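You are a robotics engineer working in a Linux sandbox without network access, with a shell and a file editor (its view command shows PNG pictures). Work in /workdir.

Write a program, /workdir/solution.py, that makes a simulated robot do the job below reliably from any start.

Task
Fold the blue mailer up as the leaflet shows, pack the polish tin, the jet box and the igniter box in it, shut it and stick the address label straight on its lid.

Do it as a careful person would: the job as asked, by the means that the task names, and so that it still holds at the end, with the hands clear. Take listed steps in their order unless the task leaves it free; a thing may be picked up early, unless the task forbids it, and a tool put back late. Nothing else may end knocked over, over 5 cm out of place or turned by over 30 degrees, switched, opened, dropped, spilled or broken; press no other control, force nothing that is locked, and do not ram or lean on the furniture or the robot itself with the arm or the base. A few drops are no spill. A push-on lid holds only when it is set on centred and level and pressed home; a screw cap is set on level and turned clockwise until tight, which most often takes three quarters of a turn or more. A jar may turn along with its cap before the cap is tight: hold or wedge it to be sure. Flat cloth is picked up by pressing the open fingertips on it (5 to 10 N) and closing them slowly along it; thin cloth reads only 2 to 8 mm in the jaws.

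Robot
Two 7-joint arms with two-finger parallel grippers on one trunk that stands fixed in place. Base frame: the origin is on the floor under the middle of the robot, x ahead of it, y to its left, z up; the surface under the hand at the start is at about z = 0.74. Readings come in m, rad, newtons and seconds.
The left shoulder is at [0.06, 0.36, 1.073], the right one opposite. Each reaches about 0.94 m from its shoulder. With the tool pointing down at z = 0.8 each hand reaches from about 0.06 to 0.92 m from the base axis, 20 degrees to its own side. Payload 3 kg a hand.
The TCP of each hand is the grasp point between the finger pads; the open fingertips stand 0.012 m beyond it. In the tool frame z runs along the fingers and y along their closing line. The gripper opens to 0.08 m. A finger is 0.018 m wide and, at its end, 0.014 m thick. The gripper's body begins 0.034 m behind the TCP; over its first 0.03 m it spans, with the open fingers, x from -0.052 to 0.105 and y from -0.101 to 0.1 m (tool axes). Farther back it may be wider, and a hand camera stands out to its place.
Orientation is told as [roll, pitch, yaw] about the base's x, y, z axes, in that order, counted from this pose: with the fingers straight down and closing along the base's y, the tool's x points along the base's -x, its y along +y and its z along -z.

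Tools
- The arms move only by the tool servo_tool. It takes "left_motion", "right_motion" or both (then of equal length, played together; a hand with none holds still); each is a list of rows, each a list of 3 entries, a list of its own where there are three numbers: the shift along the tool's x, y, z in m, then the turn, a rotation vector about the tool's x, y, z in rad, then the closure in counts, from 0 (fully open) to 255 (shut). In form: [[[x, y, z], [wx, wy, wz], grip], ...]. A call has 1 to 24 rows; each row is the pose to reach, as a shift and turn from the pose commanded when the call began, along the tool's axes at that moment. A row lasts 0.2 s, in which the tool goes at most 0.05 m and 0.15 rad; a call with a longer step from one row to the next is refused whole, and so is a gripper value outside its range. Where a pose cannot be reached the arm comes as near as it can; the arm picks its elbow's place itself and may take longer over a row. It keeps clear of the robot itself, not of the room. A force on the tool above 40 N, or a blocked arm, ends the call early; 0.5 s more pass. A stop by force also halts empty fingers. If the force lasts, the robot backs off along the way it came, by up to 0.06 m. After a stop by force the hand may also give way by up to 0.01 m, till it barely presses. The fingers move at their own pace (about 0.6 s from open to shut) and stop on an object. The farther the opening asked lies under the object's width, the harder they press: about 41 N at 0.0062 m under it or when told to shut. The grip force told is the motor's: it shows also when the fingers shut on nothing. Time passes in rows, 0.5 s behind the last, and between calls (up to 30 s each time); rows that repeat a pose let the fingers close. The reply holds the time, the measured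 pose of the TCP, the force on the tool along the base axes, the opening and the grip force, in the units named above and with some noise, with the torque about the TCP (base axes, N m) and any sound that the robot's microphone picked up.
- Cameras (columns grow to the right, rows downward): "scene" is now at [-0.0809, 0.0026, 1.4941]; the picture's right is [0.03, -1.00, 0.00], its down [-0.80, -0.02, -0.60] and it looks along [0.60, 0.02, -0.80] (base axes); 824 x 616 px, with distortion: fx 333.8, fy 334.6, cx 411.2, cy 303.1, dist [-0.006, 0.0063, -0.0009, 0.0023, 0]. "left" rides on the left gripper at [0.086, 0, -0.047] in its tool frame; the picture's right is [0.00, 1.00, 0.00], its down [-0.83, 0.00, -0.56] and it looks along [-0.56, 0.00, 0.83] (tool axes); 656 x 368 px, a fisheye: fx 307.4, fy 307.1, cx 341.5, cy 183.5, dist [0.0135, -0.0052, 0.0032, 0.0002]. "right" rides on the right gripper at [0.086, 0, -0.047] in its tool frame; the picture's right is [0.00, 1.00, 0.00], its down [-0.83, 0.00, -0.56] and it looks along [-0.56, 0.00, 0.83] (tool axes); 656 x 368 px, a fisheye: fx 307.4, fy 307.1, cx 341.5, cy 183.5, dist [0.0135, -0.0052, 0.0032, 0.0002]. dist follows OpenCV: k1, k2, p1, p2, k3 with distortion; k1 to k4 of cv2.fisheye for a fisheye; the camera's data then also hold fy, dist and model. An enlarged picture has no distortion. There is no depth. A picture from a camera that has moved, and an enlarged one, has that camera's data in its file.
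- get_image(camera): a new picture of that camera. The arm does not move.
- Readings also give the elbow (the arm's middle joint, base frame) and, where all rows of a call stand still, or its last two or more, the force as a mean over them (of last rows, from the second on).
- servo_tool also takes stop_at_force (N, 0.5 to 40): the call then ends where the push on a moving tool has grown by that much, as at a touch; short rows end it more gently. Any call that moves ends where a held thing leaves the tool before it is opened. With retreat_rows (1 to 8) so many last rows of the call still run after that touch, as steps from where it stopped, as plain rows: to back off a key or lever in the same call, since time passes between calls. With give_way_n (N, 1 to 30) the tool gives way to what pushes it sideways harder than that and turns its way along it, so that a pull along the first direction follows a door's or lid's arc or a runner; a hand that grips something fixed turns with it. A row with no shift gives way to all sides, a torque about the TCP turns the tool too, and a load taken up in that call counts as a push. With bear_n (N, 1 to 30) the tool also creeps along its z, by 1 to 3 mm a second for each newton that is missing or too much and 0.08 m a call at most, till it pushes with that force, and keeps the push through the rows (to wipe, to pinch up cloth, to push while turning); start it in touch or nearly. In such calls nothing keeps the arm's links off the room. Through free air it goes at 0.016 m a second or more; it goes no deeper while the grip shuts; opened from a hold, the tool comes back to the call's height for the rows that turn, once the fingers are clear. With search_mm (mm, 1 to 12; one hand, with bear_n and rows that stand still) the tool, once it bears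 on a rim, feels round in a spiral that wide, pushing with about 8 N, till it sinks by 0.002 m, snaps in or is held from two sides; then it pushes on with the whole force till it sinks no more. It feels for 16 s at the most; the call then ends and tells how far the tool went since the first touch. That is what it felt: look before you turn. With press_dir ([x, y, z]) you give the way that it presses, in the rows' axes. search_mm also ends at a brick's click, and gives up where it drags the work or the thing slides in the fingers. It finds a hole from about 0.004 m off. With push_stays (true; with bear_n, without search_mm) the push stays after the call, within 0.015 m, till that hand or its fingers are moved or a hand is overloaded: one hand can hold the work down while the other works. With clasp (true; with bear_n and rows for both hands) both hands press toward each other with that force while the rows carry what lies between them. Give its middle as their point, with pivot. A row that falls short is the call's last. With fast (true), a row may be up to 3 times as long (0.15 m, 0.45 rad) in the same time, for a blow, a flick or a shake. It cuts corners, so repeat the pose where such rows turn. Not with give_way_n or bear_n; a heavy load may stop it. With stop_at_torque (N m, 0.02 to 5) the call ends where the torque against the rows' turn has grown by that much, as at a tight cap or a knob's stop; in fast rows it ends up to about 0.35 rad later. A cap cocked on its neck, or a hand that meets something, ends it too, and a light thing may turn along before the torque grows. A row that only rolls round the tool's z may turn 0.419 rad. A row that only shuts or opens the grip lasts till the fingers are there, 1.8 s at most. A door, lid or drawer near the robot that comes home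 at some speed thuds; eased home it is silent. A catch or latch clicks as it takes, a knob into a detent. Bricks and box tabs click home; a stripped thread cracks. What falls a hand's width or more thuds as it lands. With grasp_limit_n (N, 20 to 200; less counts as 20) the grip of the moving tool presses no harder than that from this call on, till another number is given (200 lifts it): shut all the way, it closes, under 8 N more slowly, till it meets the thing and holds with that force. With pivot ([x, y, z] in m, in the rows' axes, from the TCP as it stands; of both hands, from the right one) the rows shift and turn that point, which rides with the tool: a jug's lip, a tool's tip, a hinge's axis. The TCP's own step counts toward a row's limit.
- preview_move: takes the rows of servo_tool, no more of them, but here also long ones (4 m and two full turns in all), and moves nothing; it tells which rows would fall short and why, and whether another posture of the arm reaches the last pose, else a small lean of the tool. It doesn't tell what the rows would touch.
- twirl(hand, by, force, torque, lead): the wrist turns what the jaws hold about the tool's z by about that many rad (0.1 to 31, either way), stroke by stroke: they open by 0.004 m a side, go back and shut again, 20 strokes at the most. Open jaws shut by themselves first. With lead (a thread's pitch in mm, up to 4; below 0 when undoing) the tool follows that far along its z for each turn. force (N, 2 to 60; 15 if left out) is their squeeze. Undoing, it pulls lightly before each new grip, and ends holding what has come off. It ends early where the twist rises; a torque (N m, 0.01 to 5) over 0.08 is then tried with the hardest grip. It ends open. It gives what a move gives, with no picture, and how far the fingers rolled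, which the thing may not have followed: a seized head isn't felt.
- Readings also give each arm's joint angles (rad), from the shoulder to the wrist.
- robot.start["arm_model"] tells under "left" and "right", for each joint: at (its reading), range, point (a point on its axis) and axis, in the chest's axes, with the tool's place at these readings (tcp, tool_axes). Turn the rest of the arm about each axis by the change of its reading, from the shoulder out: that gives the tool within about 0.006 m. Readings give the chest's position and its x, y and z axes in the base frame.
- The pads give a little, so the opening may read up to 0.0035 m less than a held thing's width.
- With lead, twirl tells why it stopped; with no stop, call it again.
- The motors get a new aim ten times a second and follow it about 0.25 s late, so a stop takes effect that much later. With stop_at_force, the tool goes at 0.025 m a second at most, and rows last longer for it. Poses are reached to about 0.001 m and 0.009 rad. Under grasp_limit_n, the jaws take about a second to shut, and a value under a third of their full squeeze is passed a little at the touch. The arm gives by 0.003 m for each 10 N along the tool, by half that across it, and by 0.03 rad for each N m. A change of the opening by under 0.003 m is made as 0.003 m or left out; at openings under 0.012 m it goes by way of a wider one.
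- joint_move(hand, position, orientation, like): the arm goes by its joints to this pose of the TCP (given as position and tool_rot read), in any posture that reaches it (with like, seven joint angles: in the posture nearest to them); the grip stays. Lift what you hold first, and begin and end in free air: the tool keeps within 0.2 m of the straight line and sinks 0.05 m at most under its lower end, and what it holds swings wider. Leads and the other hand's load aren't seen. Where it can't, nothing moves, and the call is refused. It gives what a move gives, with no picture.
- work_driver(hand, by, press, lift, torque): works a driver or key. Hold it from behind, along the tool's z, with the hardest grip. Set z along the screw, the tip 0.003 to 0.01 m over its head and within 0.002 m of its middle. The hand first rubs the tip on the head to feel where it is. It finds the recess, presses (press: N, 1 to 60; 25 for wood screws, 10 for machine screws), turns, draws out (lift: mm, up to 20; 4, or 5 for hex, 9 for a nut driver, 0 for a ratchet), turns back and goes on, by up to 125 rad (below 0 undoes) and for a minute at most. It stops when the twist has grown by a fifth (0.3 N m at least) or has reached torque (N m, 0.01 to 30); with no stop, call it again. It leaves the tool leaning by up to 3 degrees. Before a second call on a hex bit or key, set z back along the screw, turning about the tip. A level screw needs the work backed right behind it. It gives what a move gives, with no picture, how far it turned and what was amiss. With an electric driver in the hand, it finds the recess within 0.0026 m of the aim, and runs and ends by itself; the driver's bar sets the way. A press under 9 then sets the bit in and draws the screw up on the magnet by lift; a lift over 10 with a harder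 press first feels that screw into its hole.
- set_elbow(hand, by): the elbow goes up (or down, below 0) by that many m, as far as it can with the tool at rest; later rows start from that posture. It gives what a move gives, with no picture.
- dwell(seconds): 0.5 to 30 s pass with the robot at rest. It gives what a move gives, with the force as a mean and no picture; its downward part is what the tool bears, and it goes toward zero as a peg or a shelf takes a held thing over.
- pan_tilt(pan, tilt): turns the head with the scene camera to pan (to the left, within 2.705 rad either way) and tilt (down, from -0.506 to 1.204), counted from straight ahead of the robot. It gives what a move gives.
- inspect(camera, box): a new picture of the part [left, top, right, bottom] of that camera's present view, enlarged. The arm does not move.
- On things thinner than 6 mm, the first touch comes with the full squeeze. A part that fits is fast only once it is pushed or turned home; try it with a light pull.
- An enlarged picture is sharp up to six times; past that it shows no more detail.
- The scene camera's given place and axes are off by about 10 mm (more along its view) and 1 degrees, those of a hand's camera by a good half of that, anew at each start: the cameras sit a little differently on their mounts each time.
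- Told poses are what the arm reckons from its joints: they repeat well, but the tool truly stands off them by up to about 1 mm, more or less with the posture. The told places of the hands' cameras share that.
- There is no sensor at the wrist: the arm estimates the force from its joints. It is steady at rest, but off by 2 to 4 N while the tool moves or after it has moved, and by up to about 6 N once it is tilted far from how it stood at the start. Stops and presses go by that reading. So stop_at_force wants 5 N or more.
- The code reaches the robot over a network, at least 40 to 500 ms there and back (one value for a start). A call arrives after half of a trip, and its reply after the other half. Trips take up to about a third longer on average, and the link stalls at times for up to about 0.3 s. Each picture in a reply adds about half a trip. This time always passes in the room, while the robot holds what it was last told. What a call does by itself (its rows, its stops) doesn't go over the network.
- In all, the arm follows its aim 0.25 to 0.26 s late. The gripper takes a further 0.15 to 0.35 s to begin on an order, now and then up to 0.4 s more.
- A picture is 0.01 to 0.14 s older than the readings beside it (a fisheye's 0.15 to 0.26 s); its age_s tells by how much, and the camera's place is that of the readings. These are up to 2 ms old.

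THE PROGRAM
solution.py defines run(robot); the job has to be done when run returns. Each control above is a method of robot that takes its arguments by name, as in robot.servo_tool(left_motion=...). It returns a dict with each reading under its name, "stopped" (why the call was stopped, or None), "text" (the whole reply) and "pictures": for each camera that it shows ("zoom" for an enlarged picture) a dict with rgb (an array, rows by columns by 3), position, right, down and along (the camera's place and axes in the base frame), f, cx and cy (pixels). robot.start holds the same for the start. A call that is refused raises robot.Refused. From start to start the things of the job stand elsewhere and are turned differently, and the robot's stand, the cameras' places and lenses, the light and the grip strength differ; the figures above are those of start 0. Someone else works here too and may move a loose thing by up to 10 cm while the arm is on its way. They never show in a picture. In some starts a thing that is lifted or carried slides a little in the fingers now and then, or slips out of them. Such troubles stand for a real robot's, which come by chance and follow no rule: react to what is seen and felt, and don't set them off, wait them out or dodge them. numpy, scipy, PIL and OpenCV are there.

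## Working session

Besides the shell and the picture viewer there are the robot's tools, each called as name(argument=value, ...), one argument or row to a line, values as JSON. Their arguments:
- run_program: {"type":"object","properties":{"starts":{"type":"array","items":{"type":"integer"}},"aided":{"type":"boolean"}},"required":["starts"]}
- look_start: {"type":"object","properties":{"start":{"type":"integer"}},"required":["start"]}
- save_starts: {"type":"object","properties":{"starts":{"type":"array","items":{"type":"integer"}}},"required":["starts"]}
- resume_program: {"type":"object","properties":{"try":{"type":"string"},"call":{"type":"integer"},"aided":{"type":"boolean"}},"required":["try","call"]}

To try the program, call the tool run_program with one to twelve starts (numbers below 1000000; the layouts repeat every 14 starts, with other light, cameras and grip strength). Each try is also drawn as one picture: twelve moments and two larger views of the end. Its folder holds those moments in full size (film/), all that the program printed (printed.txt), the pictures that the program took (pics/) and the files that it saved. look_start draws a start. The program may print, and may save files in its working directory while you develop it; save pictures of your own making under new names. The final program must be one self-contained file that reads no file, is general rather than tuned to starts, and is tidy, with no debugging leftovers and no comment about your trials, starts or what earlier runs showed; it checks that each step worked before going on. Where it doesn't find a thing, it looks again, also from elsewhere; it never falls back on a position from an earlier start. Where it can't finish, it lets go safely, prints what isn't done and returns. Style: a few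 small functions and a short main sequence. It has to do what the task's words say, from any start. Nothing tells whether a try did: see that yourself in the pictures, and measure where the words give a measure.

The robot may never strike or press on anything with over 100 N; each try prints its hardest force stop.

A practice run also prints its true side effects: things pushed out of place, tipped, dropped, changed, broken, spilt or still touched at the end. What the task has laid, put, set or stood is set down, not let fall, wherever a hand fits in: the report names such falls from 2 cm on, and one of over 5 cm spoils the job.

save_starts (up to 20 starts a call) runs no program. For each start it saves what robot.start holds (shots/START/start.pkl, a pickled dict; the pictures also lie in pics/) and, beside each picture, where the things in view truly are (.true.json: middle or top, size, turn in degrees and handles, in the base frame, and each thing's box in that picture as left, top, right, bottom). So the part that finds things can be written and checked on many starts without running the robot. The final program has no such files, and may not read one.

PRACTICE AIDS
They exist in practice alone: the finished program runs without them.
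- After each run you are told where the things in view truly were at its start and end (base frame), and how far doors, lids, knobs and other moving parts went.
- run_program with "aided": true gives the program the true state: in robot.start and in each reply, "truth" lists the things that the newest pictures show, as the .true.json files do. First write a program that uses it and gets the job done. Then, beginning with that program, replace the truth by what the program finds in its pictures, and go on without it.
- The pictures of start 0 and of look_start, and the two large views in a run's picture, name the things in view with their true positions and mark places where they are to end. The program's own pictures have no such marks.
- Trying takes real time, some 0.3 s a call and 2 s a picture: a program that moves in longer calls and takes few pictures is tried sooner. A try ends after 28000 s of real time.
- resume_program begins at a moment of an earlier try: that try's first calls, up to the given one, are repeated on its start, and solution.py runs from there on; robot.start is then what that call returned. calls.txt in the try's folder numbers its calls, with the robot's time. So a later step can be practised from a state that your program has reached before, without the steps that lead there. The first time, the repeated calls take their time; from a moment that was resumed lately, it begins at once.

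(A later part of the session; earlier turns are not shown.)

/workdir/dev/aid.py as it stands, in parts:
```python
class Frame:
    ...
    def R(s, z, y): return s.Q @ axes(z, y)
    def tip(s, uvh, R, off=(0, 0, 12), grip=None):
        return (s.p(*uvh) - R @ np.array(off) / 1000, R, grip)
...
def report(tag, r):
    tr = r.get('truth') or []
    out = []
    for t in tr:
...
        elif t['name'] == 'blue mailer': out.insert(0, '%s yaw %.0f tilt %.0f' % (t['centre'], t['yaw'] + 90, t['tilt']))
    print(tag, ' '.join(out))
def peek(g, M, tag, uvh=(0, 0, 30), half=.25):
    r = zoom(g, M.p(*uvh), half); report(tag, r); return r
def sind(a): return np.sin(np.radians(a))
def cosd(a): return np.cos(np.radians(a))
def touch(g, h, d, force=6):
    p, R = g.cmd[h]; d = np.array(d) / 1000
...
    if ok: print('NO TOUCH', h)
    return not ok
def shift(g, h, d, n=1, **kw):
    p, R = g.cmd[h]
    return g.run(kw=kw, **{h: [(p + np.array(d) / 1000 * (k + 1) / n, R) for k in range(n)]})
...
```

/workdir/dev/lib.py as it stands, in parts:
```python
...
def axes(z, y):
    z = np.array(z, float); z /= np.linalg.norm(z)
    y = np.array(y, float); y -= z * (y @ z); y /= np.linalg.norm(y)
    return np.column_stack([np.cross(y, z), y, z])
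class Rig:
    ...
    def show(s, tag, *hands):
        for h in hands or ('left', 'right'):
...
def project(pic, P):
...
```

```bash
cd /workdir; cat > dev/e4.py <<'E'
def mean(g, tag, h='right'):
    g.last = g.robot.dwell(seconds=.5); g.show(tag, h)
def run(robot):
    g = Rig(robot); M = Frame([.365, .03], 0)
    RR = M.R([sind(35), 0, -cosd(35)], [0, -1, 0]); off = (9, 0, 12)
    def at(a, r=53): return M.tip((-61.5 - r * cosd(a) - 1.5 * sind(a), -40, 1.5 + r * sind(a) - 1.5 * cosd(a)), RR, off)
    look = lambda t: report(t, robot.get_image(camera='right'))
    shift(g, 'right', (-5, 0, 0))
    shift(g, 'left', (0, 0, 30))
    RL = M.R([-sind(30), 0, -cosd(30)], [0, 1, 0])
    g.run(left=[M.tip((60, 70, 60), M.R([0, 0, -1], [-1, 1, 0])), M.tip((25, 45, 40), RL), M.tip((25, 45, 12), RL)]); g.show('at')
    touch(g, 'left', (0, 0, -15)); shift(g, 'left', (0, 0, -6), 3); g.show('press', 'left')
    g.run(step=.004, right=[at(a) for a in range(0, 91, 10)]); mean(g, 90); look(90)
    g.run(step=.006, right=[at(a) for a in range(80, 29, -10)]); mean(g, 30); look('rel')
    g.run(step=.006, right=[at(a) for a in range(40, 121, 10)]); mean(g, 120); look(120); g.show('l', 'left')
    peek(g, M, 'x', (-60, 0, 50), .25)
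    g.run(step=.006, right=[at(a) for a in range(110, 39, -10)]); mean(g, 40); look('rel')
    robot.dwell(seconds=30); look('later')
E
./mk dev/aid.py dev/e4.py
```

```text
(no output)
```

resume_program(
  try="017_start0",
  call=14,
  aided=true,
)

```text
start 0: the program ran to its end; ended at 88 s after 22 calls; force stops 0; side effects: kit box is still touched; picture: runs/019_start0/film.png
truly, at the start (base frame, m): blue mailer middle [0.424, 0.026, 0.741], turned -85.0 degrees; polish tin middle [0.383, 0.353, 0.757], turned -48.0 degrees; blue mailer inside top [0.428, 0.027, 0.743], turned -85.0 degrees; jet box middle [0.42, 0.427, 0.757], turned 4.0 degrees; igniter box middle [0.484, 0.385, 0.757], turned -91.0 degrees; address label middle [0.516, -0.352, 0.815], turned -70.0 degrees; spares board middle [0.492, 0.386, 0.744], turned -87.0 degrees; blue mailer back wall middle [0.517, 0.034, 0.741], turned to -0.0 degrees (shut 90.0, open 0.0); blue mailer right back ear middle [0.526, -0.088, 0.741], turned to 0.0 degrees (shut 90.0, open 0.0); blue mailer right outer wall middle [0.435, -0.103, 0.741], turned to 0.0 degrees (shut 90.0, open 0.0); blue mailer right wall top middle [0.438, -0.138, 0.741], turned to 0.0 degrees (shut 90.0, open 0.0); blue mailer right lid wing middle [0.618, -0.069, 0.741], turned to 0.0 degrees (shut 90.0, open 0.0); blue mailer lid middle [0.608, 0.041, 0.741], turned to -0.0 degrees (shut 90.0, open 0.0); blue mailer right inner wall middle [0.44, -0.172, 0.741], turned to 0.0 degrees (shut 90.0, open 0.0); blue mailer front wall middle [0.332, 0.019, 0.741], turned to 0.0 degrees (shut 90.0, open 0.0); blue mailer right front ear middle [0.343, -0.103, 0.741], turned to -0.0 degrees (shut 90.0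, open 0.0)
truly, at the end (base frame, m): blue mailer middle [0.368, 0.03, 0.741], turned -89.0 degrees; polish tin middle [0.383, 0.353, 0.757], turned -48.0 degrees; blue mailer inside top [0.372, 0.03, 0.743], turned -89.0 degrees; jet box middle [0.42, 0.427, 0.757], turned 4.0 degrees; igniter box middle [0.484, 0.385, 0.757], turned -91.0 degrees; blue mailer front wall middle [0.292, 0.029, 0.769], turned to 61.7 degrees (shut 90.0, open 0.0); blue mailer back wall middle [0.461, 0.031, 0.741], turned to 0.0 degrees (shut 90.0, open 0.0); blue mailer left outer wall middle [0.366, 0.16, 0.742], turned to 0.4 degrees (shut 90.0, open 0.0); blue mailer right front ear middle [0.294, -0.094, 0.768], turned to 0.0 degrees (shut 90.0, open 0.0); blue mailer left back ear middle [0.458, 0.154, 0.742], turned to 0.1 degrees (shut 90.0, open 0.0); blue mailer left wall top middle [0.365, 0.195, 0.742], turned to 0.0 degrees (shut 90.0, open 0.0); blue mailer left front ear middle [0.29, 0.151, 0.768], turned to 0.0 degrees (shut 90.0, open 0.0); blue mailer right outer wall middle [0.37, -0.1, 0.742], turned to 0.0 degrees (shut 90.0, open 0.0); blue mailer left inner wall middle [0.365, 0.229, 0.742], turned to 0.0 degrees (shut 90.0, open 0.0); blue mailer lid middle [0.552, 0.033, 0.742], turned to 0.0 degrees (shut 90.0, open 0.0); blue mailer left lid wing middle [0.552, 0.143, 0.742], turned to 0.0 degrees (shut 90.0, open 0.0)
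truly, parts that move: blue mailer back wall turns from 90 (shut) to 0 (open) degrees: -0 at the start, -0 to 0.1 on the way, 0 at the end; blue mailer right back ear turns from 90 (shut) to 0 (open) degrees: 0 at the start, 0 to 0 on the way, 0 at the end; blue mailer right outer wall turns from 90 (shut) to 0 (open) degrees: 0 at the start, 0 to 0 on the way, 0 at the end; blue mailer right wall top turns from 90 (shut) to 0 (open) degrees: 0 at the start, 0 to 0 on the way, 0 at the end; blue mailer right lid wing turns from 90 (shut) to 0 (open) degrees: 0 at the start, 0 to 0 on the way, 0 at the end; blue mailer lid turns from 90 (shut) to 0 (open) degrees: -0 at the start, -0 to 0.1 on the way, 0 at the end; blue mailer right inner wall turns from 90 (shut) to 0 (open) degrees: 0 at the start, 0 to 0 on the way, 0 at the end; blue mailer front wall turns from 90 (shut) to 0 (open) degrees: 0 at the start, 0 to 116.9 on the way, 61.7 at the end
at l F [-2.8 -0.3  5.8] err [ 0.  -0.8 -4.2]
at r F [ 0.8 -1.  -2.4] err [1.6 0.1 0.1]
press l F [-6.5  2.  18.4] err [ 0.1 -0.7  5.7]
90 r F [-4.4 -0.7 -1.5] err [0.2 0.4 0.5]
90 [0.368, 0.03, 0.741] yaw 1 tilt 0 FW=86
30 r F [ 0.7 -1.3 -0.2] err [ 1.7 -0.3 -0.4]
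rel [0.368, 0.03, 0.741] yaw 1 tilt 0 FW=44
120 r F [-3.8 -1.3 -0.9] err [ 0.8 -0.5  1. ]
120 [0.368, 0.03, 0.741] yaw 1 tilt 0 FW=117
l l F [-0.7 -0.8 16. ] err [ 2.6 -1.2  5.6]
x [0.368, 0.03, 0.741] yaw 1 tilt 0 FW=117
40 r F [ 0.8 -0.7 -0.8] err [ 1.9 -0.3 -0.2]
rel [0.368, 0.03, 0.741] yaw 1 tilt 0 FW=62
later [0.368, 0.03, 0.741] yaw 1 tilt 0 FW=62
```

```bash
cd /workdir
cat > dev/geo.py <<'E'
"""Local geometry model: hand, arm, mailer; distances and drawing (mm, mailer frame)."""
import numpy as np, cv2, pickle, itertools
from scipy.spatial.transform import Rotation as Rot
from scipy.spatial import ConvexHull
def box(x, y, z): return np.array(list(itertools.product(x, y, z)), float)
def ring(r, z, n=12, c=(0, 0)): return np.array([[c[0] + r * np.cos(a), c[1] + r * np.sin(a), k] for a in np.arange(n) * 2 * np.pi / n for k in z])
def hand_parts(o):
    P = {}
    for s, n in ((1, '+'), (-1, '-')):
        y = lambda a, b: (s * (o / 2 + a), s * (o / 2 + b))
        P['pad' + n] = box((-9, 9), y(0, 14), (-8, 12))
        P['shank' + n] = np.vstack([box((-9, 9), y(8, 15), (-8,)), box((-10.5, 10.5), y(12, 26), (-26, -36))])
    P['body'] = np.vstack([box((-18, 18), (-94, 94), (-34,)), box((-20, 20), (-101, 101), (-42,)), box((-30, 30), (-92, 92), (-88, -100)), box((-20, 20), (-100, 100), (-100,))])
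    P['block'] = box((-53, -30), (-16, 16), (-50, -94))
    c, a, d = np.array([86, 0, -47.]), np.array([-.56, 0, .83]), np.array([-.83, 0, -.56])
    P['cam'] = np.array([c + i * a + j * d + [0, k, 0] for i in (-18, 6) for j in (-12, 12) for k in (-12, 12)])
    P['stalk'] = np.vstack([box((28,), (-6, 6), (-92, -80)), box((84,), (-6, 6), (-66, -54))])
    P['wrist'] = ring(45, (-112, -200))
    P['knob'] = np.array([[(t - w) * .707 * -1, (t + w) * .707, z] for t in (30, 88) for w in (-24, 24) for z in (-105, -140)])
    P['plug'] = box((-12, 12), (-104, -40), (-100, -128))
    return P
def pan(pts): return np.array(pts, float)
EAR = [(0, -28.5), (4, -29.5), (53, -29.5), (56, -26.5), (56, 15), (32, 27), (0, 28.5)]
def panels(A):
    """A: angles in degrees by name. Returns name -> (origin, axes, 2D polygon (t away from the hinge, w along it))."""
    g = lambda n: np.radians(A.get(n, 0)); out = {}
    def child(par, at, d, ang, name, poly):
        o, X = par; e = X @ np.array([d[0], d[1], 0.]); n = X[:, 2]; w = np.cross(n, e)
        Y = np.column_stack([e * np.cos(ang) + n * np.sin(ang), w, n * np.cos(ang) - e * np.sin(ang)])
        f = (o + X @ np.array([at[0], at[1], 0.]), Y); out[name] = (*f, pan(poly)); return f
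    rect = lambda t, w: [(0, -w), (t, -w), (t, w), (0, w)]
    base = (np.array([0, 0, 1.5]), np.eye(3)); out['base'] = (*base, pan([(-61.5, -98), (61.5, -98), (61.5, 98), (-61.5, 98)]))
    fw = child(base, (-61.5, 0), (-1, 0), g('FW'), 'FW', rect(62.5, 96.5)); bw = child(base, (61.5, 0), (1, 0), g('BW'), 'BW', rect(63, 96.5))
    lid = child(bw, (63, 0), (1, 0), g('lid'), 'lid', rect(119.6, 88.5))
    child(lid, (119.6, 0), (1, 0), g('TF'), 'TF', [(0, -83), (40, -83), (51, -76), (56, -62), (56, 62), (51, 76), (40, 83), (0, 83)])
    for s, n in ((1, 'L'), (-1, 'R')):
        child(fw, (32.2, -s * 95), (0, -s), g(n + 'FE'), n + 'FE', [(t, s * w) for t, w in EAR])
        child(bw, (32.2, s * 95), (0, s), g(n + 'BE'), n + 'BE', [(t, -s * w) for t, w in EAR])
        child(lid, (0, s * 87), (0, s), g(n + 'LW'), n + 'LW', [(t, -s * w) for t, w in [(0, 3), (10, 4), (20, 10), (37, 28), (53, 54), (53, 96), (0, 115)]])
        ow = child(base, (0, s * 98.3), (0, s), g(n + 'OW'), n + 'OW', rect(63.1, 63.5))
        wt = child(ow, (63.1, 0), (1, 0), g(n + 'WT'), n + 'WT', rect(6.8, 59.5))
        child(wt, (6.8, 0), (1, 0), g(n + 'IW'), n + 'IW', [(0, -59.5), (62, -57), (65, -45), (65, 45), (62, 57), (0, 59.5)])
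    return out
def solids(A): return {n: np.array([o + X @ [t, w, k] for t, w in P for k in (-1.5, 1.5)]) for n, (o, X, P) in panels(A).items()}
def place(parts, p, R): return {n: v @ R.T + p for n, v in parts.items()}
_dirs = np.random.default_rng(0).normal(size=(150, 3)); _dirs /= np.linalg.norm(_dirs, axis=1)[:, None]
def dist(a, b):
    """signed distance of two convex point sets"""
    ca, cb = a.mean(0), b.mean(0); D = (a[:, None] - b[None]).reshape(-1, 3)
    lo = (D @ _dirs.T).min(0).max()
    if lo > 25: return lo
    return ConvexHull(D, qhull_options='QJ').equations[:, 3].max()
def clear(H, S, limit=6, skip=()):
    r = []
    for n, a in H.items():
        if a[:, 2].min() < limit and not n.startswith('pad'): r.append((round(a[:, 2].min(), 1), n, 'table'))
        for m, b in S.items():
            if (n[:3], m) in skip: continue
            d = dist(a, b)
            if d < limit: r.append((round(d, 1), n, m))
    return sorted(r)
def draw(groups, view, size=420, span=520, centre=(0, 0, 90)):
    az, el = np.radians(view); f = np.array([np.cos(el) * np.cos(az), np.cos(el) * np.sin(az), -np.sin(el)]); r = np.array([np.sin(az), -np.cos(az), 0]); dn = np.cross(f, r)
    im = np.full((size, size, 3), 255, np.uint8); Z = np.full((size, size), 1e9); yy, xx = np.mgrid[:size, :size]
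    for G, col in groups:
        for v in G.values():
            q = (v - centre) @ np.column_stack([r, dn, f]) * size / span + [size / 2, size / 2, 0]; h = ConvexHull(q, qhull_options='QJ')
            for s, e in zip(h.simplices, h.equations):
                if e[2] > -1e-3: continue
                m = np.zeros((size, size), np.uint8); cv2.fillConvexPoly(m, np.round(q[s, :2]).astype(np.int32), 1); m = m > 0
                z = np.clip(-(e[0] * xx[m] + e[1] * yy[m] + e[3]) / e[2], q[s, 2].min(), q[s, 2].max()); k = z < Z[m]
                idx = (yy[m][k], xx[m][k]); Z[idx] = z[k]; im[idx] = np.array(col) * (.62 + .38 * (e[:3] @ [-.35, -.6, -.72]))
    return im
E
cat > dev/t.py <<'E'
import sys,json; sys.path.insert(0,'dev')
from geo import *; from lib import project, axes
cam=np.array([-0.0809, 0.0026, 1.4941]); p = np.array([.42, -.05, 1.15]); d = p - cam; d /= np.linalg.norm(d)
z = np.cross([0,1,0], d); z = z if z[2] < 0 else -z
out=[]
for f,R,o,sh in (('008',axes(z, -np.cross(z,[0,1,0])),0,0),('011',axes(z,[0,-1,0]),0,0)):
    pic=json.load(open(f'runs/003_start0/pics/{f}_zoom.json')); im=cv2.imread(f'runs/003_start0/pics/{f}_zoom.png')
    pic={k:np.array(v) for k,v in pic.items() if k!='model'}
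    tip={'008':(291,764-446),'011':(1491-1200,763-446)}[f]; off=np.array(tip)*824/600-project(pic,p+R@[0,0,.012])
    for n,v in hand_parts(o).items():
        q=project(pic,v/1000@R.T+p)+off; cv2.polylines(im,[cv2.convexHull(q.astype(np.int32))],1,(0,0,255))
    out.append(im)
cv2.imwrite('a.png',np.hstack(out))
E
python3 dev/t.py
```

```text
(no output)
```

View /workdir/a.png

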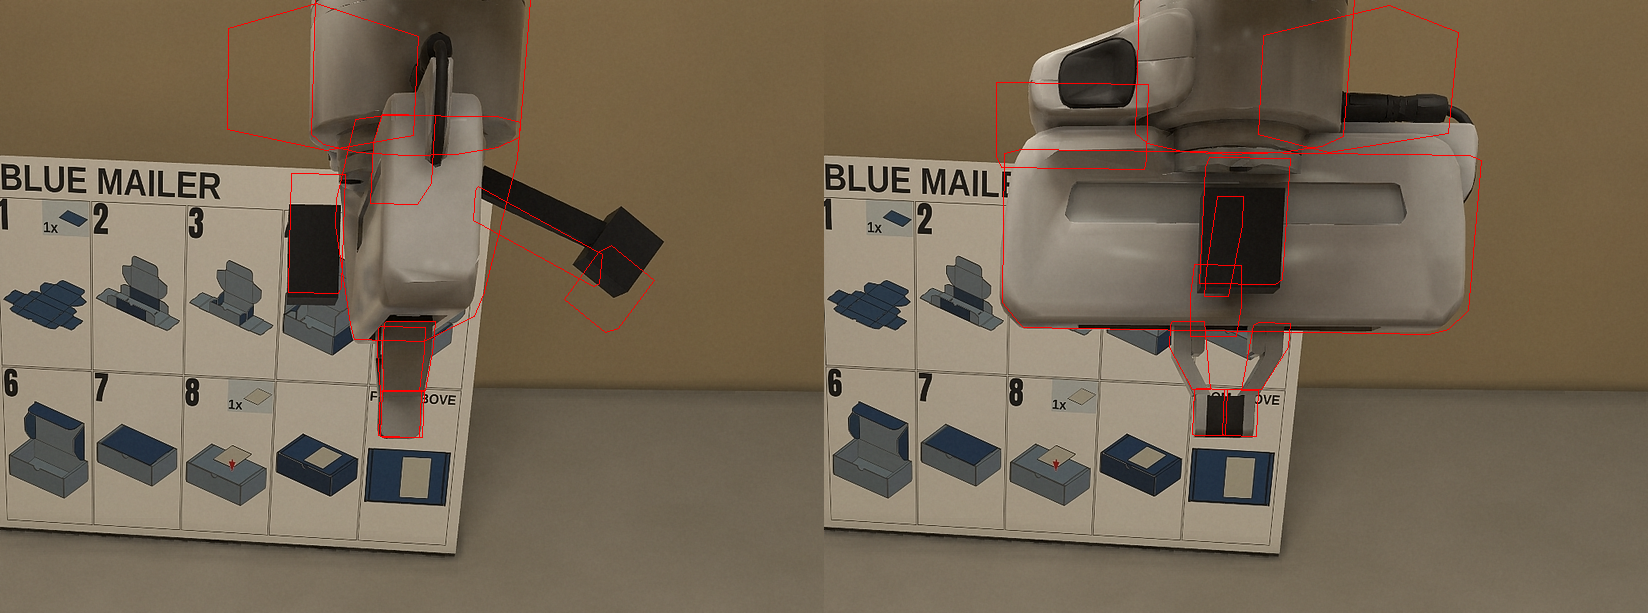

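```bash
cd /workdir; ls; cat dev/lib.py; cat dev/aid.py
```

```text
__pycache__
a.png
all.png
b.png
dev
geo0.py
mk
mont
pics
pr
rect.py
runs
shots
solution.py
start0
import numpy as np, cv2, json
from scipy.spatial.transform import Rotation as Rot, Slerp
R0 = np.diag([-1., 1., -1.])
def rpy(r, p, y):
    return Rot.from_euler('xyz', np.radians([r, p, y])).as_matrix() @ R0
def axes(z, y):
    z = np.array(z, float); z /= np.linalg.norm(z)
    y = np.array(y, float); y -= z * (y @ z); y /= np.linalg.norm(y)
    return np.column_stack([np.cross(y, z), y, z])
class Rig:
    def __init__(s, robot):
        s.robot = robot; s.last = robot.start; s.cmd = {}; s.grip = {}
        for h in ('left', 'right'):
            s.sync(h); s.grip[h] = float(np.clip(255 * (1 - s.last[h + '_opening'] / .08), 0, 255))
            if s.grip[h] > 235: s.grip[h] = 255
    def pose(s, h):
        return np.array(s.last[h + '_position']), Rot.from_euler('xyz', s.last[h + '_tool_rot']).as_matrix() @ R0
    def sync(s, h): s.cmd[h] = s.pose(h)
    def run(s, step=.04, turn=.13, kw={}, quiet=False, **paths):
        """paths: hand -> list of (p, R, grip); equal lengths."""
        n = len(next(iter(paths.values()))); dense = {h: [] for h in paths}
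        prev = {h: (*s.cmd[h], s.grip[h]) for h in paths}
        for i in range(n):
            nxt = {}
            for h in paths:
                w = tuple(paths[h][i]) + (None, None)
                nxt[h] = tuple(prev[h][k] if w[k] is None else w[k] for k in range(3))
            m = 1
            for h in paths:
                a, b = prev[h], nxt[h]
                m = max(m, int(np.ceil(np.linalg.norm(np.array(b[0]) - a[0]) / step - 1e-6)), int(np.ceil(Rot.from_matrix(a[1].T @ b[1]).magnitude() / turn - 1e-6)))
            for h in paths:
                a, b = prev[h], nxt[h]; w = Rot.from_matrix(a[1].T @ b[1]).as_rotvec()
                for k in range(1, m + 1):
                    dense[h].append((np.array(a[0]) + (np.array(b[0]) - a[0]) * k / m, a[1] @ Rot.from_rotvec(w * k / m).as_matrix(), b[2]))
            prev = nxt
        N = len(next(iter(dense.values())))
        for i in range(0, N, 24):
            args = {}; P0 = {h: s.cmd[h][0] for h in paths}; Q0 = {h: s.cmd[h][1] for h in paths}
            for h in paths:
                p0, Q = s.cmd[h]
                args[h + '_motion'] = [[(Q.T @ (p - p0)).tolist(), Rot.from_matrix(Q.T @ R).as_rotvec().tolist(), float(g)] for p, R, g in dense[h][i:i + 24]]
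            s.last = s.robot.servo_tool(**args, **kw)
            for h in paths:
                p, R, g = dense[h][i:i + 24][-1]; s.cmd[h] = (p, R); s.grip[h] = g
            more = s.last['text'].split('head pan')[-1].split('\n')[1:]
            if more and not s.last['stopped']: print('NOTE', ' | '.join(more)[:400])
            if s.last['stopped']:
                if not quiet or 'as was asked' not in s.last['stopped']: print('STOPPED', s.last['stopped'][:110])
                for h in paths:
                    if 'as was asked' in s.last['stopped'] and Rot.from_matrix(Q0[h].T @ s.cmd[h][1]).magnitude() < 1e-4:
                        d = s.cmd[h][0] - P0[h]
                        s.cmd[h] = (P0[h] + d * ((s.pose(h)[0] - P0[h]) @ d) / (d @ d + 1e-12), Q0[h]) if n == 1 else (s.pose(h)[0], Q0[h])
                    else: s.sync(h)
                return False
            for h in paths:
                e = np.linalg.norm(s.pose(h)[0] - s.cmd[h][0]); a = Rot.from_matrix(s.pose(h)[1].T @ s.cmd[h][1]).magnitude()
                if e > .012 or a > .05: print('OFF', h, round(e, 4), round(a, 3))
        return True
    def show(s, tag, *hands):
        for h in hands or ('left', 'right'):
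            print(tag, h[0], 'F', np.round(s.last[h + '_force'], 1), 'err', np.round((s.pose(h)[0] - s.cmd[h][0]) * 1000, 1))
def project(pic, P):
    d = np.array(P, float) - pic['position']
    x, y, z = d @ pic['right'], d @ pic['down'], d @ pic['along']
    if pic.get('model') == 'fisheye':
        r = np.hypot(x, y) + 1e-12; t = np.arctan2(r, z); k = pic['dist']
        t = t * (1 + k[0] * t**2 + k[1] * t**4 + k[2] * t**6 + k[3] * t**8); a, b = x / r * t, y / r * t
    else:
        a, b = x / z, y / z
        if pic.get('model') == 'radial':
            k = pic['dist']; q = a * a + b * b; g = 1 + k[0] * q + k[1] * q * q + k[4] * q**3
            a, b = a * g + 2 * k[2] * a * b + k[3] * (q + 2 * a * a), b * g + k[2] * (q + 2 * b * b) + 2 * k[3] * a * b
    return np.stack([pic['f'] * a + pic['cx'], pic.get('fy', pic['f']) * b + pic['cy']], -1)
def zoom(rig, P, half, cam='scene'):
    pic = rig.robot.start['pictures'].get(cam) or rig.robot.get_image(camera=cam)['pictures'][cam]
    c = project(pic, P); w = half * pic['f'] / np.linalg.norm(np.array(P) - pic['position'])
    return rig.robot.inspect(camera=cam, box=[int(c[0] - w), int(c[1] - .75 * w), int(c[0] + w), int(c[1] + .75 * w)])
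class Frame:
    def __init__(s, c, a):
        s.c = np.array([c[0], c[1], .74]); s.a = a; s.Q = Rot.from_euler('z', a).as_matrix()
    def p(s, u, v, h): return s.c + s.Q @ (np.array([u, v, h]) / 1000)
    def inv(s, p): return np.round(s.Q.T @ (np.array(p) - s.c) * 1000, 1)
    def R(s, z, y): return s.Q @ axes(z, y)
    def tip(s, uvh, R, off=(0, 0, 12), grip=None):
        return (s.p(*uvh) - R @ np.array(off) / 1000, R, grip)
def truth_frame(tr):
    m = [t for t in tr if t['name'] == 'blue mailer'][0]
    return Frame(m['centre'], np.radians(m['yaw'] + 90))
def report(tag, r):
    tr = r.get('truth') or []
    out = []
    for t in tr:
        if 'moves' in t and abs(t['now']) > .7: out.append('%s=%.0f' % (''.join(w[0] for w in t['name'].split()[2:]).upper() if len(t['name'].split()) > 3 else 'lid', t['now']))
        elif t['name'] == 'blue mailer': out.insert(0, '%s yaw %.0f tilt %.0f' % (t['centre'], t['yaw'] + 90, t['tilt']))
    print(tag, ' '.join(out))
def peek(g, M, tag, uvh=(0, 0, 30), half=.25):
    r = zoom(g, M.p(*uvh), half); report(tag, r); return r
def sind(a): return np.sin(np.radians(a))
def cosd(a): return np.cos(np.radians(a))
def touch(g, h, d, force=6):
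    p, R = g.cmd[h]; d = np.array(d) / 1000
    ok = g.run(step=.001, kw=dict(stop_at_force=force), quiet=True, **{h: [(p + d, R)]})
    if ok: print('NO TOUCH', h)
    return not ok
def shift(g, h, d, n=1, **kw):
    p, R = g.cmd[h]
    return g.run(kw=kw, **{h: [(p + np.array(d) / 1000 * (k + 1) / n, R) for k in range(n)]})
def tipof(g, M, h, off=(0, 0, 12)):
    p, R = g.pose(h); return M.inv(p + R @ np.array(off) / 1000)
```

```bash
cd /workdir; cat dev/geo.py; cat dev/e3.py dev/e4.py; cat mk mont pr; ls tries 2>/dev/null | tail -5; nproc; free -g
```

```text
"""Local geometry model: hand, arm, mailer; distances and drawing (mm, mailer frame)."""
import numpy as np, cv2, pickle, itertools
from scipy.spatial.transform import Rotation as Rot
from scipy.spatial import ConvexHull
def box(x, y, z): return np.array(list(itertools.product(x, y, z)), float)
def ring(r, z, n=12, c=(0, 0)): return np.array([[c[0] + r * np.cos(a), c[1] + r * np.sin(a), k] for a in np.arange(n) * 2 * np.pi / n for k in z])
def hand_parts(o):
    P = {}
    for s, n in ((1, '+'), (-1, '-')):
        y = lambda a, b: (s * (o / 2 + a), s * (o / 2 + b))
        P['pad' + n] = box((-9, 9), y(0, 14), (-8, 12))
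        P['shank' + n] = np.vstack([box((-9, 9), y(8, 15), (-8,)), box((-10.5, 10.5), y(12, 26), (-26, -36))])
    P['body'] = np.vstack([box((-18, 18), (-94, 94), (-34,)), box((-20, 20), (-101, 101), (-42,)), box((-30, 30), (-92, 92), (-88, -100)), box((-20, 20), (-100, 100), (-100,))])
    P['block'] = box((-53, -30), (-16, 16), (-50, -94))
    c, a, d = np.array([86, 0, -47.]), np.array([-.56, 0, .83]), np.array([-.83, 0, -.56])
    P['cam'] = np.array([c + i * a + j * d + [0, k, 0] for i in (-18, 6) for j in (-12, 12) for k in (-12, 12)])
    P['stalk'] = np.vstack([box((28,), (-6, 6), (-92, -80)), box((84,), (-6, 6), (-66, -54))])
    P['wrist'] = ring(45, (-112, -200))
    P['knob'] = np.array([[(t - w) * .707 * -1, (t + w) * .707, z] for t in (30, 88) for w in (-24, 24) for z in (-105, -140)])
    P['plug'] = box((-12, 12), (-104, -40), (-100, -128))
    return P
def pan(pts): return np.array(pts, float)
EAR = [(0, -28.5), (4, -29.5), (53, -29.5), (56, -26.5), (56, 15), (32, 27), (0, 28.5)]
def panels(A):
    """A: angles in degrees by name. Returns name -> (origin, axes, 2D polygon (t away from the hinge, w along it))."""
    g = lambda n: np.radians(A.get(n, 0)); out = {}
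    def child(par, at, d, ang, name, poly):
        o, X = par; e = X @ np.array([d[0], d[1], 0.]); n = X[:, 2]; w = np.cross(n, e)
        Y = np.column_stack([e * np.cos(ang) + n * np.sin(ang), w, n * np.cos(ang) - e * np.sin(ang)])
        f = (o + X @ np.array([at[0], at[1], 0.]), Y); out[name] = (*f, pan(poly)); return f
    rect = lambda t, w: [(0, -w), (t, -w), (t, w), (0, w)]
    base = (np.array([0, 0, 1.5]), np.eye(3)); out['base'] = (*base, pan([(-61.5, -98), (61.5, -98), (61.5, 98), (-61.5, 98)]))
    fw = child(base, (-61.5, 0), (-1, 0), g('FW'), 'FW', rect(62.5, 96.5)); bw = child(base, (61.5, 0), (1, 0), g('BW'), 'BW', rect(63, 96.5))
    lid = child(bw, (63, 0), (1, 0), g('lid'), 'lid', rect(119.6, 88.5))
    child(lid, (119.6, 0), (1, 0), g('TF'), 'TF', [(0, -83), (40, -83), (51, -76), (56, -62), (56, 62), (51, 76), (40, 83), (0, 83)])
    for s, n in ((1, 'L'), (-1, 'R')):
        child(fw, (32.2, -s * 95), (0, -s), g(n + 'FE'), n + 'FE', [(t, s * w) for t, w in EAR])
        child(bw, (32.2, s * 95), (0, s), g(n + 'BE'), n + 'BE', [(t, -s * w) for t, w in EAR])
        child(lid, (0, s * 87), (0, s), g(n + 'LW'), n + 'LW', [(t, -s * w) for t, w in [(0, 3), (10, 4), (20, 10), (37, 28), (53, 54), (53, 96), (0, 115)]])
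        ow = child(base, (0, s * 98.3), (0, s), g(n + 'OW'), n + 'OW', rect(63.1, 63.5))
        wt = child(ow, (63.1, 0), (1, 0), g(n + 'WT'), n + 'WT', rect(6.8, 59.5))
        child(wt, (6.8, 0), (1, 0), g(n + 'IW'), n + 'IW', [(0, -59.5), (62, -57), (65, -45), (65, 45), (62, 57), (0, 59.5)])
    return out
def solids(A): return {n: np.array([o + X @ [t, w, k] for t, w in P for k in (-1.5, 1.5)]) for n, (o, X, P) in panels(A).items()}
def place(parts, p, R): return {n: v @ R.T + p for n, v in parts.items()}
_dirs = np.random.default_rng(0).normal(size=(150, 3)); _dirs /= np.linalg.norm(_dirs, axis=1)[:, None]
def dist(a, b):
    """signed distance of two convex point sets"""
    ca, cb = a.mean(0), b.mean(0); D = (a[:, None] - b[None]).reshape(-1, 3)
    lo = (D @ _dirs.T).min(0).max()
    if lo > 25: return lo
    return ConvexHull(D, qhull_options='QJ').equations[:, 3].max()
def clear(H, S, limit=6, skip=()):
    r = []
    for n, a in H.items():
        if a[:, 2].min() < limit and not n.startswith('pad'): r.append((round(a[:, 2].min(), 1), n, 'table'))
        for m, b in S.items():
            if (n[:3], m) in skip: continue
            d = dist(a, b)
            if d < limit: r.append((round(d, 1), n, m))
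    return sorted(r)
def draw(groups, view, size=420, span=520, centre=(0, 0, 90)):
    az, el = np.radians(view); f = np.array([np.cos(el) * np.cos(az), np.cos(el) * np.sin(az), -np.sin(el)]); r = np.array([np.sin(az), -np.cos(az), 0]); dn = np.cross(f, r)
    im = np.full((size, size, 3), 255, np.uint8); Z = np.full((size, size), 1e9); yy, xx = np.mgrid[:size, :size]
    for G, col in groups:
        for v in G.values():
            q = (v - centre) @ np.column_stack([r, dn, f]) * size / span + [size / 2, size / 2, 0]; h = ConvexHull(q, qhull_options='QJ')
            for s, e in zip(h.simplices, h.equations):
                if e[2] > -1e-3: continue
                m = np.zeros((size, size), np.uint8); cv2.fillConvexPoly(m, np.round(q[s, :2]).astype(np.int32), 1); m = m > 0
                z = np.clip(-(e[0] * xx[m] + e[1] * yy[m] + e[3]) / e[2], q[s, 2].min(), q[s, 2].max()); k = z < Z[m]
                idx = (yy[m][k], xx[m][k]); Z[idx] = z[k]; im[idx] = np.array(col) * (.62 + .38 * (e[:3] @ [-.35, -.6, -.72]))
    return im
def mean(g, tag, h='right'):
    g.last = g.robot.dwell(seconds=.5); g.show(tag, h)
def run(robot):
    g = Rig(robot); M = truth_frame(robot.start['truth'])
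    RV = M.R([0, 0, -1], [0, 1, 0]); off = (9, 0, 12)
    g.run(left=[M.tip((310, 0, 150), RV, off, 0)], right=[([.35, -.25, 1.05], None, 255)])
    g.run(left=[M.tip((310, 0, 8), RV, off)])
    touch(g, 'left', (0, 0, -15)); h = tipof(g, M, 'left')[2] + .5
    M = Frame(M.c + [-.058, 0, 0], 0); RV = M.R([0, 0, -1], [0, 1, 0])
    g.run(step=.008, left=[M.tip((300, 0, h), RV, off)]); g.show('drag', 'left')
    g.run(left=[M.tip((305, 0, 100), RV, off)])
    RL = M.R([0, -sind(35), -cosd(35)], [-1, 0, 0])
    RR = M.R([sind(35), 0, -cosd(35)], [0, -1, 0]); off = (9, 0, 12)
    g.run(left=[M.tip((0, 120, 150), RL)], right=[M.tip((-140, -60, 200), M.R([0, 0, -1], [-1, 0, 0]))])
    r = peek(g, M, 'dragged', (-90, 0, 0), .15); M = truth_frame(r['truth'])
    g.run(left=[M.tip((8, 70, 14), RL)], right=[M.tip((-140, -40, 100), RR, off)])
    touch(g, 'left', (0, 0, -15))
    shift(g, 'left', (0, 0, -5), 3); g.show('press', 'left')
    g.show(1); g.run(right=[M.tip((-140, -40, -5), RR, off)]); print(g.last["text"]); return; print(g.last['right_joint angles'])
    g.run(step=.003, right=[M.tip((-126, -40, -8), RR, off), M.tip((-115, -40, -8), RR, off)]); mean(g, 'under')
    for h in (-2, 2, 6, 12, 20):
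        g.run(step=.002, right=[M.tip((-113 + max(h, 0) / 3, -40, h), RR, off)]); mean(g, h)
    report(20, robot.get_image(camera='left'))
def mean(g, tag, h='right'):
    g.last = g.robot.dwell(seconds=.5); g.show(tag, h)
def run(robot):
    g = Rig(robot); M = Frame([.365, .03], 0)
    RR = M.R([sind(35), 0, -cosd(35)], [0, -1, 0]); off = (9, 0, 12)
    def at(a, r=53): return M.tip((-61.5 - r * cosd(a) - 1.5 * sind(a), -40, 1.5 + r * sind(a) - 1.5 * cosd(a)), RR, off)
    look = lambda t: report(t, robot.get_image(camera='right'))
    shift(g, 'right', (-5, 0, 0))
    shift(g, 'left', (0, 0, 30))
    RL = M.R([-sind(30), 0, -cosd(30)], [0, 1, 0])
    g.run(left=[M.tip((60, 70, 60), M.R([0, 0, -1], [-1, 1, 0])), M.tip((25, 45, 40), RL), M.tip((25, 45, 12), RL)]); g.show('at')
    touch(g, 'left', (0, 0, -15)); shift(g, 'left', (0, 0, -6), 3); g.show('press', 'left')
    g.run(step=.004, right=[at(a) for a in range(0, 91, 10)]); mean(g, 90); look(90)
    g.run(step=.006, right=[at(a) for a in range(80, 29, -10)]); mean(g, 30); look('rel')
    g.run(step=.006, right=[at(a) for a in range(40, 121, 10)]); mean(g, 120); look(120); g.show('l', 'left')
    peek(g, M, 'x', (-60, 0, 50), .25)
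    g.run(step=.006, right=[at(a) for a in range(110, 39, -10)]); mean(g, 40); look('rel')
    robot.dwell(seconds=30); look('later')
#!/bin/bash
cat dev/lib.py "$@" > solution.py; python3 -m py_compile solution.py
#!/usr/bin/env python3
"""mont RUNDIR|last [pattern] [cols] [width] [first] [count] -> a.png"""
import sys,glob,os
from PIL import Image,ImageDraw
a=sys.argv[1:]+[None]*6
d=sorted(glob.glob('runs/*'))[-1] if a[0] in(None,'last') else (glob.glob(f'runs/{a[0]}*') or [a[0]])[0]
fs=sorted(glob.glob(f"{d}/{a[1] or 'pics/*zoom.png'}"))
cols=int(a[2] or 3); w=int(a[3] or 600)
if a[4] and ',' in a[4]: fs=[fs[int(i)] for i in a[4].split(',') if i]
else: fs=fs[int(a[4] or 0):][:int(a[5] or 99)]
ims=[Image.open(f).convert('RGB') for f in fs]; ims=[i.resize((w,int(i.height*w/i.width)),Image.LANCZOS) for i in ims]
h=max(i.height for i in ims); W=Image.new('RGB',(cols*w,-(-len(ims)//cols)*h))
for k,(i,f) in enumerate(zip(ims,fs)):
    i=i.point(lambda v:int(255*(v/255)**.75)); ImageDraw.Draw(i).text((3,3),os.path.basename(f),fill='yellow'); W.paste(i,(k%cols*w,k//cols*h))
W.save('a.png'); print(d,len(fs),W.size)
#!/bin/bash
d=$(ls -d runs/* | tail -1); [ -n "$1" ] && d=$(ls -d runs/$1*); cat $d/printed.txt | cut -c1-260
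2
               total        used        free      shared  buff/cache   available
Mem:               3           0           3           0           0           3
Swap:              0           0           0
```

View /workdir/start0/pics/000_scene.png

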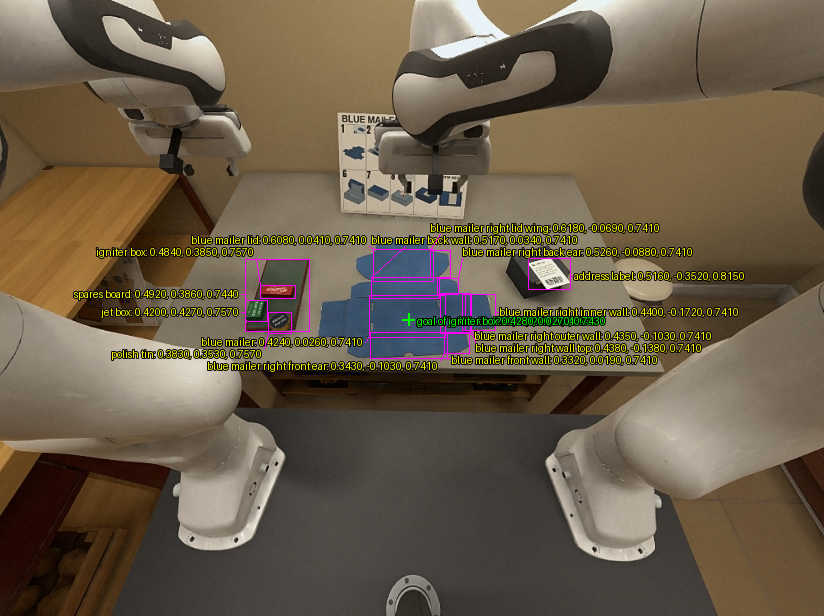

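```bash
cd /workdir; ls runs; ls runs/002*/pics; python3 -c "
import json,glob
f=glob.glob('shots/0/**/*scene*.true.json',recursive=True)[0]
for t in json.load(open(f)): print(t)
" | cut -c1-330
```

```text
002_start8
003_start0
004_start0
005_start0
006_start0
007_start0
008_start0
009_start0
010_start0
011_start0
012_start0
013_start0
014_start0
015_start0
016_start0
017_start0
018_start0
019_start0
000_left.json
000_left.png
000_right.json
000_right.png
000_scene.json
000_scene.png
001_zoom.json
001_zoom.png
002_zoom.json
002_zoom.png
003_zoom.json
003_zoom.png
004_zoom.json
004_zoom.png
005_zoom.json
005_zoom.png
006_zoom.json
006_zoom.png
007_zoom.json
007_zoom.png
008_zoom.json
008_zoom.png
time_s
things
```

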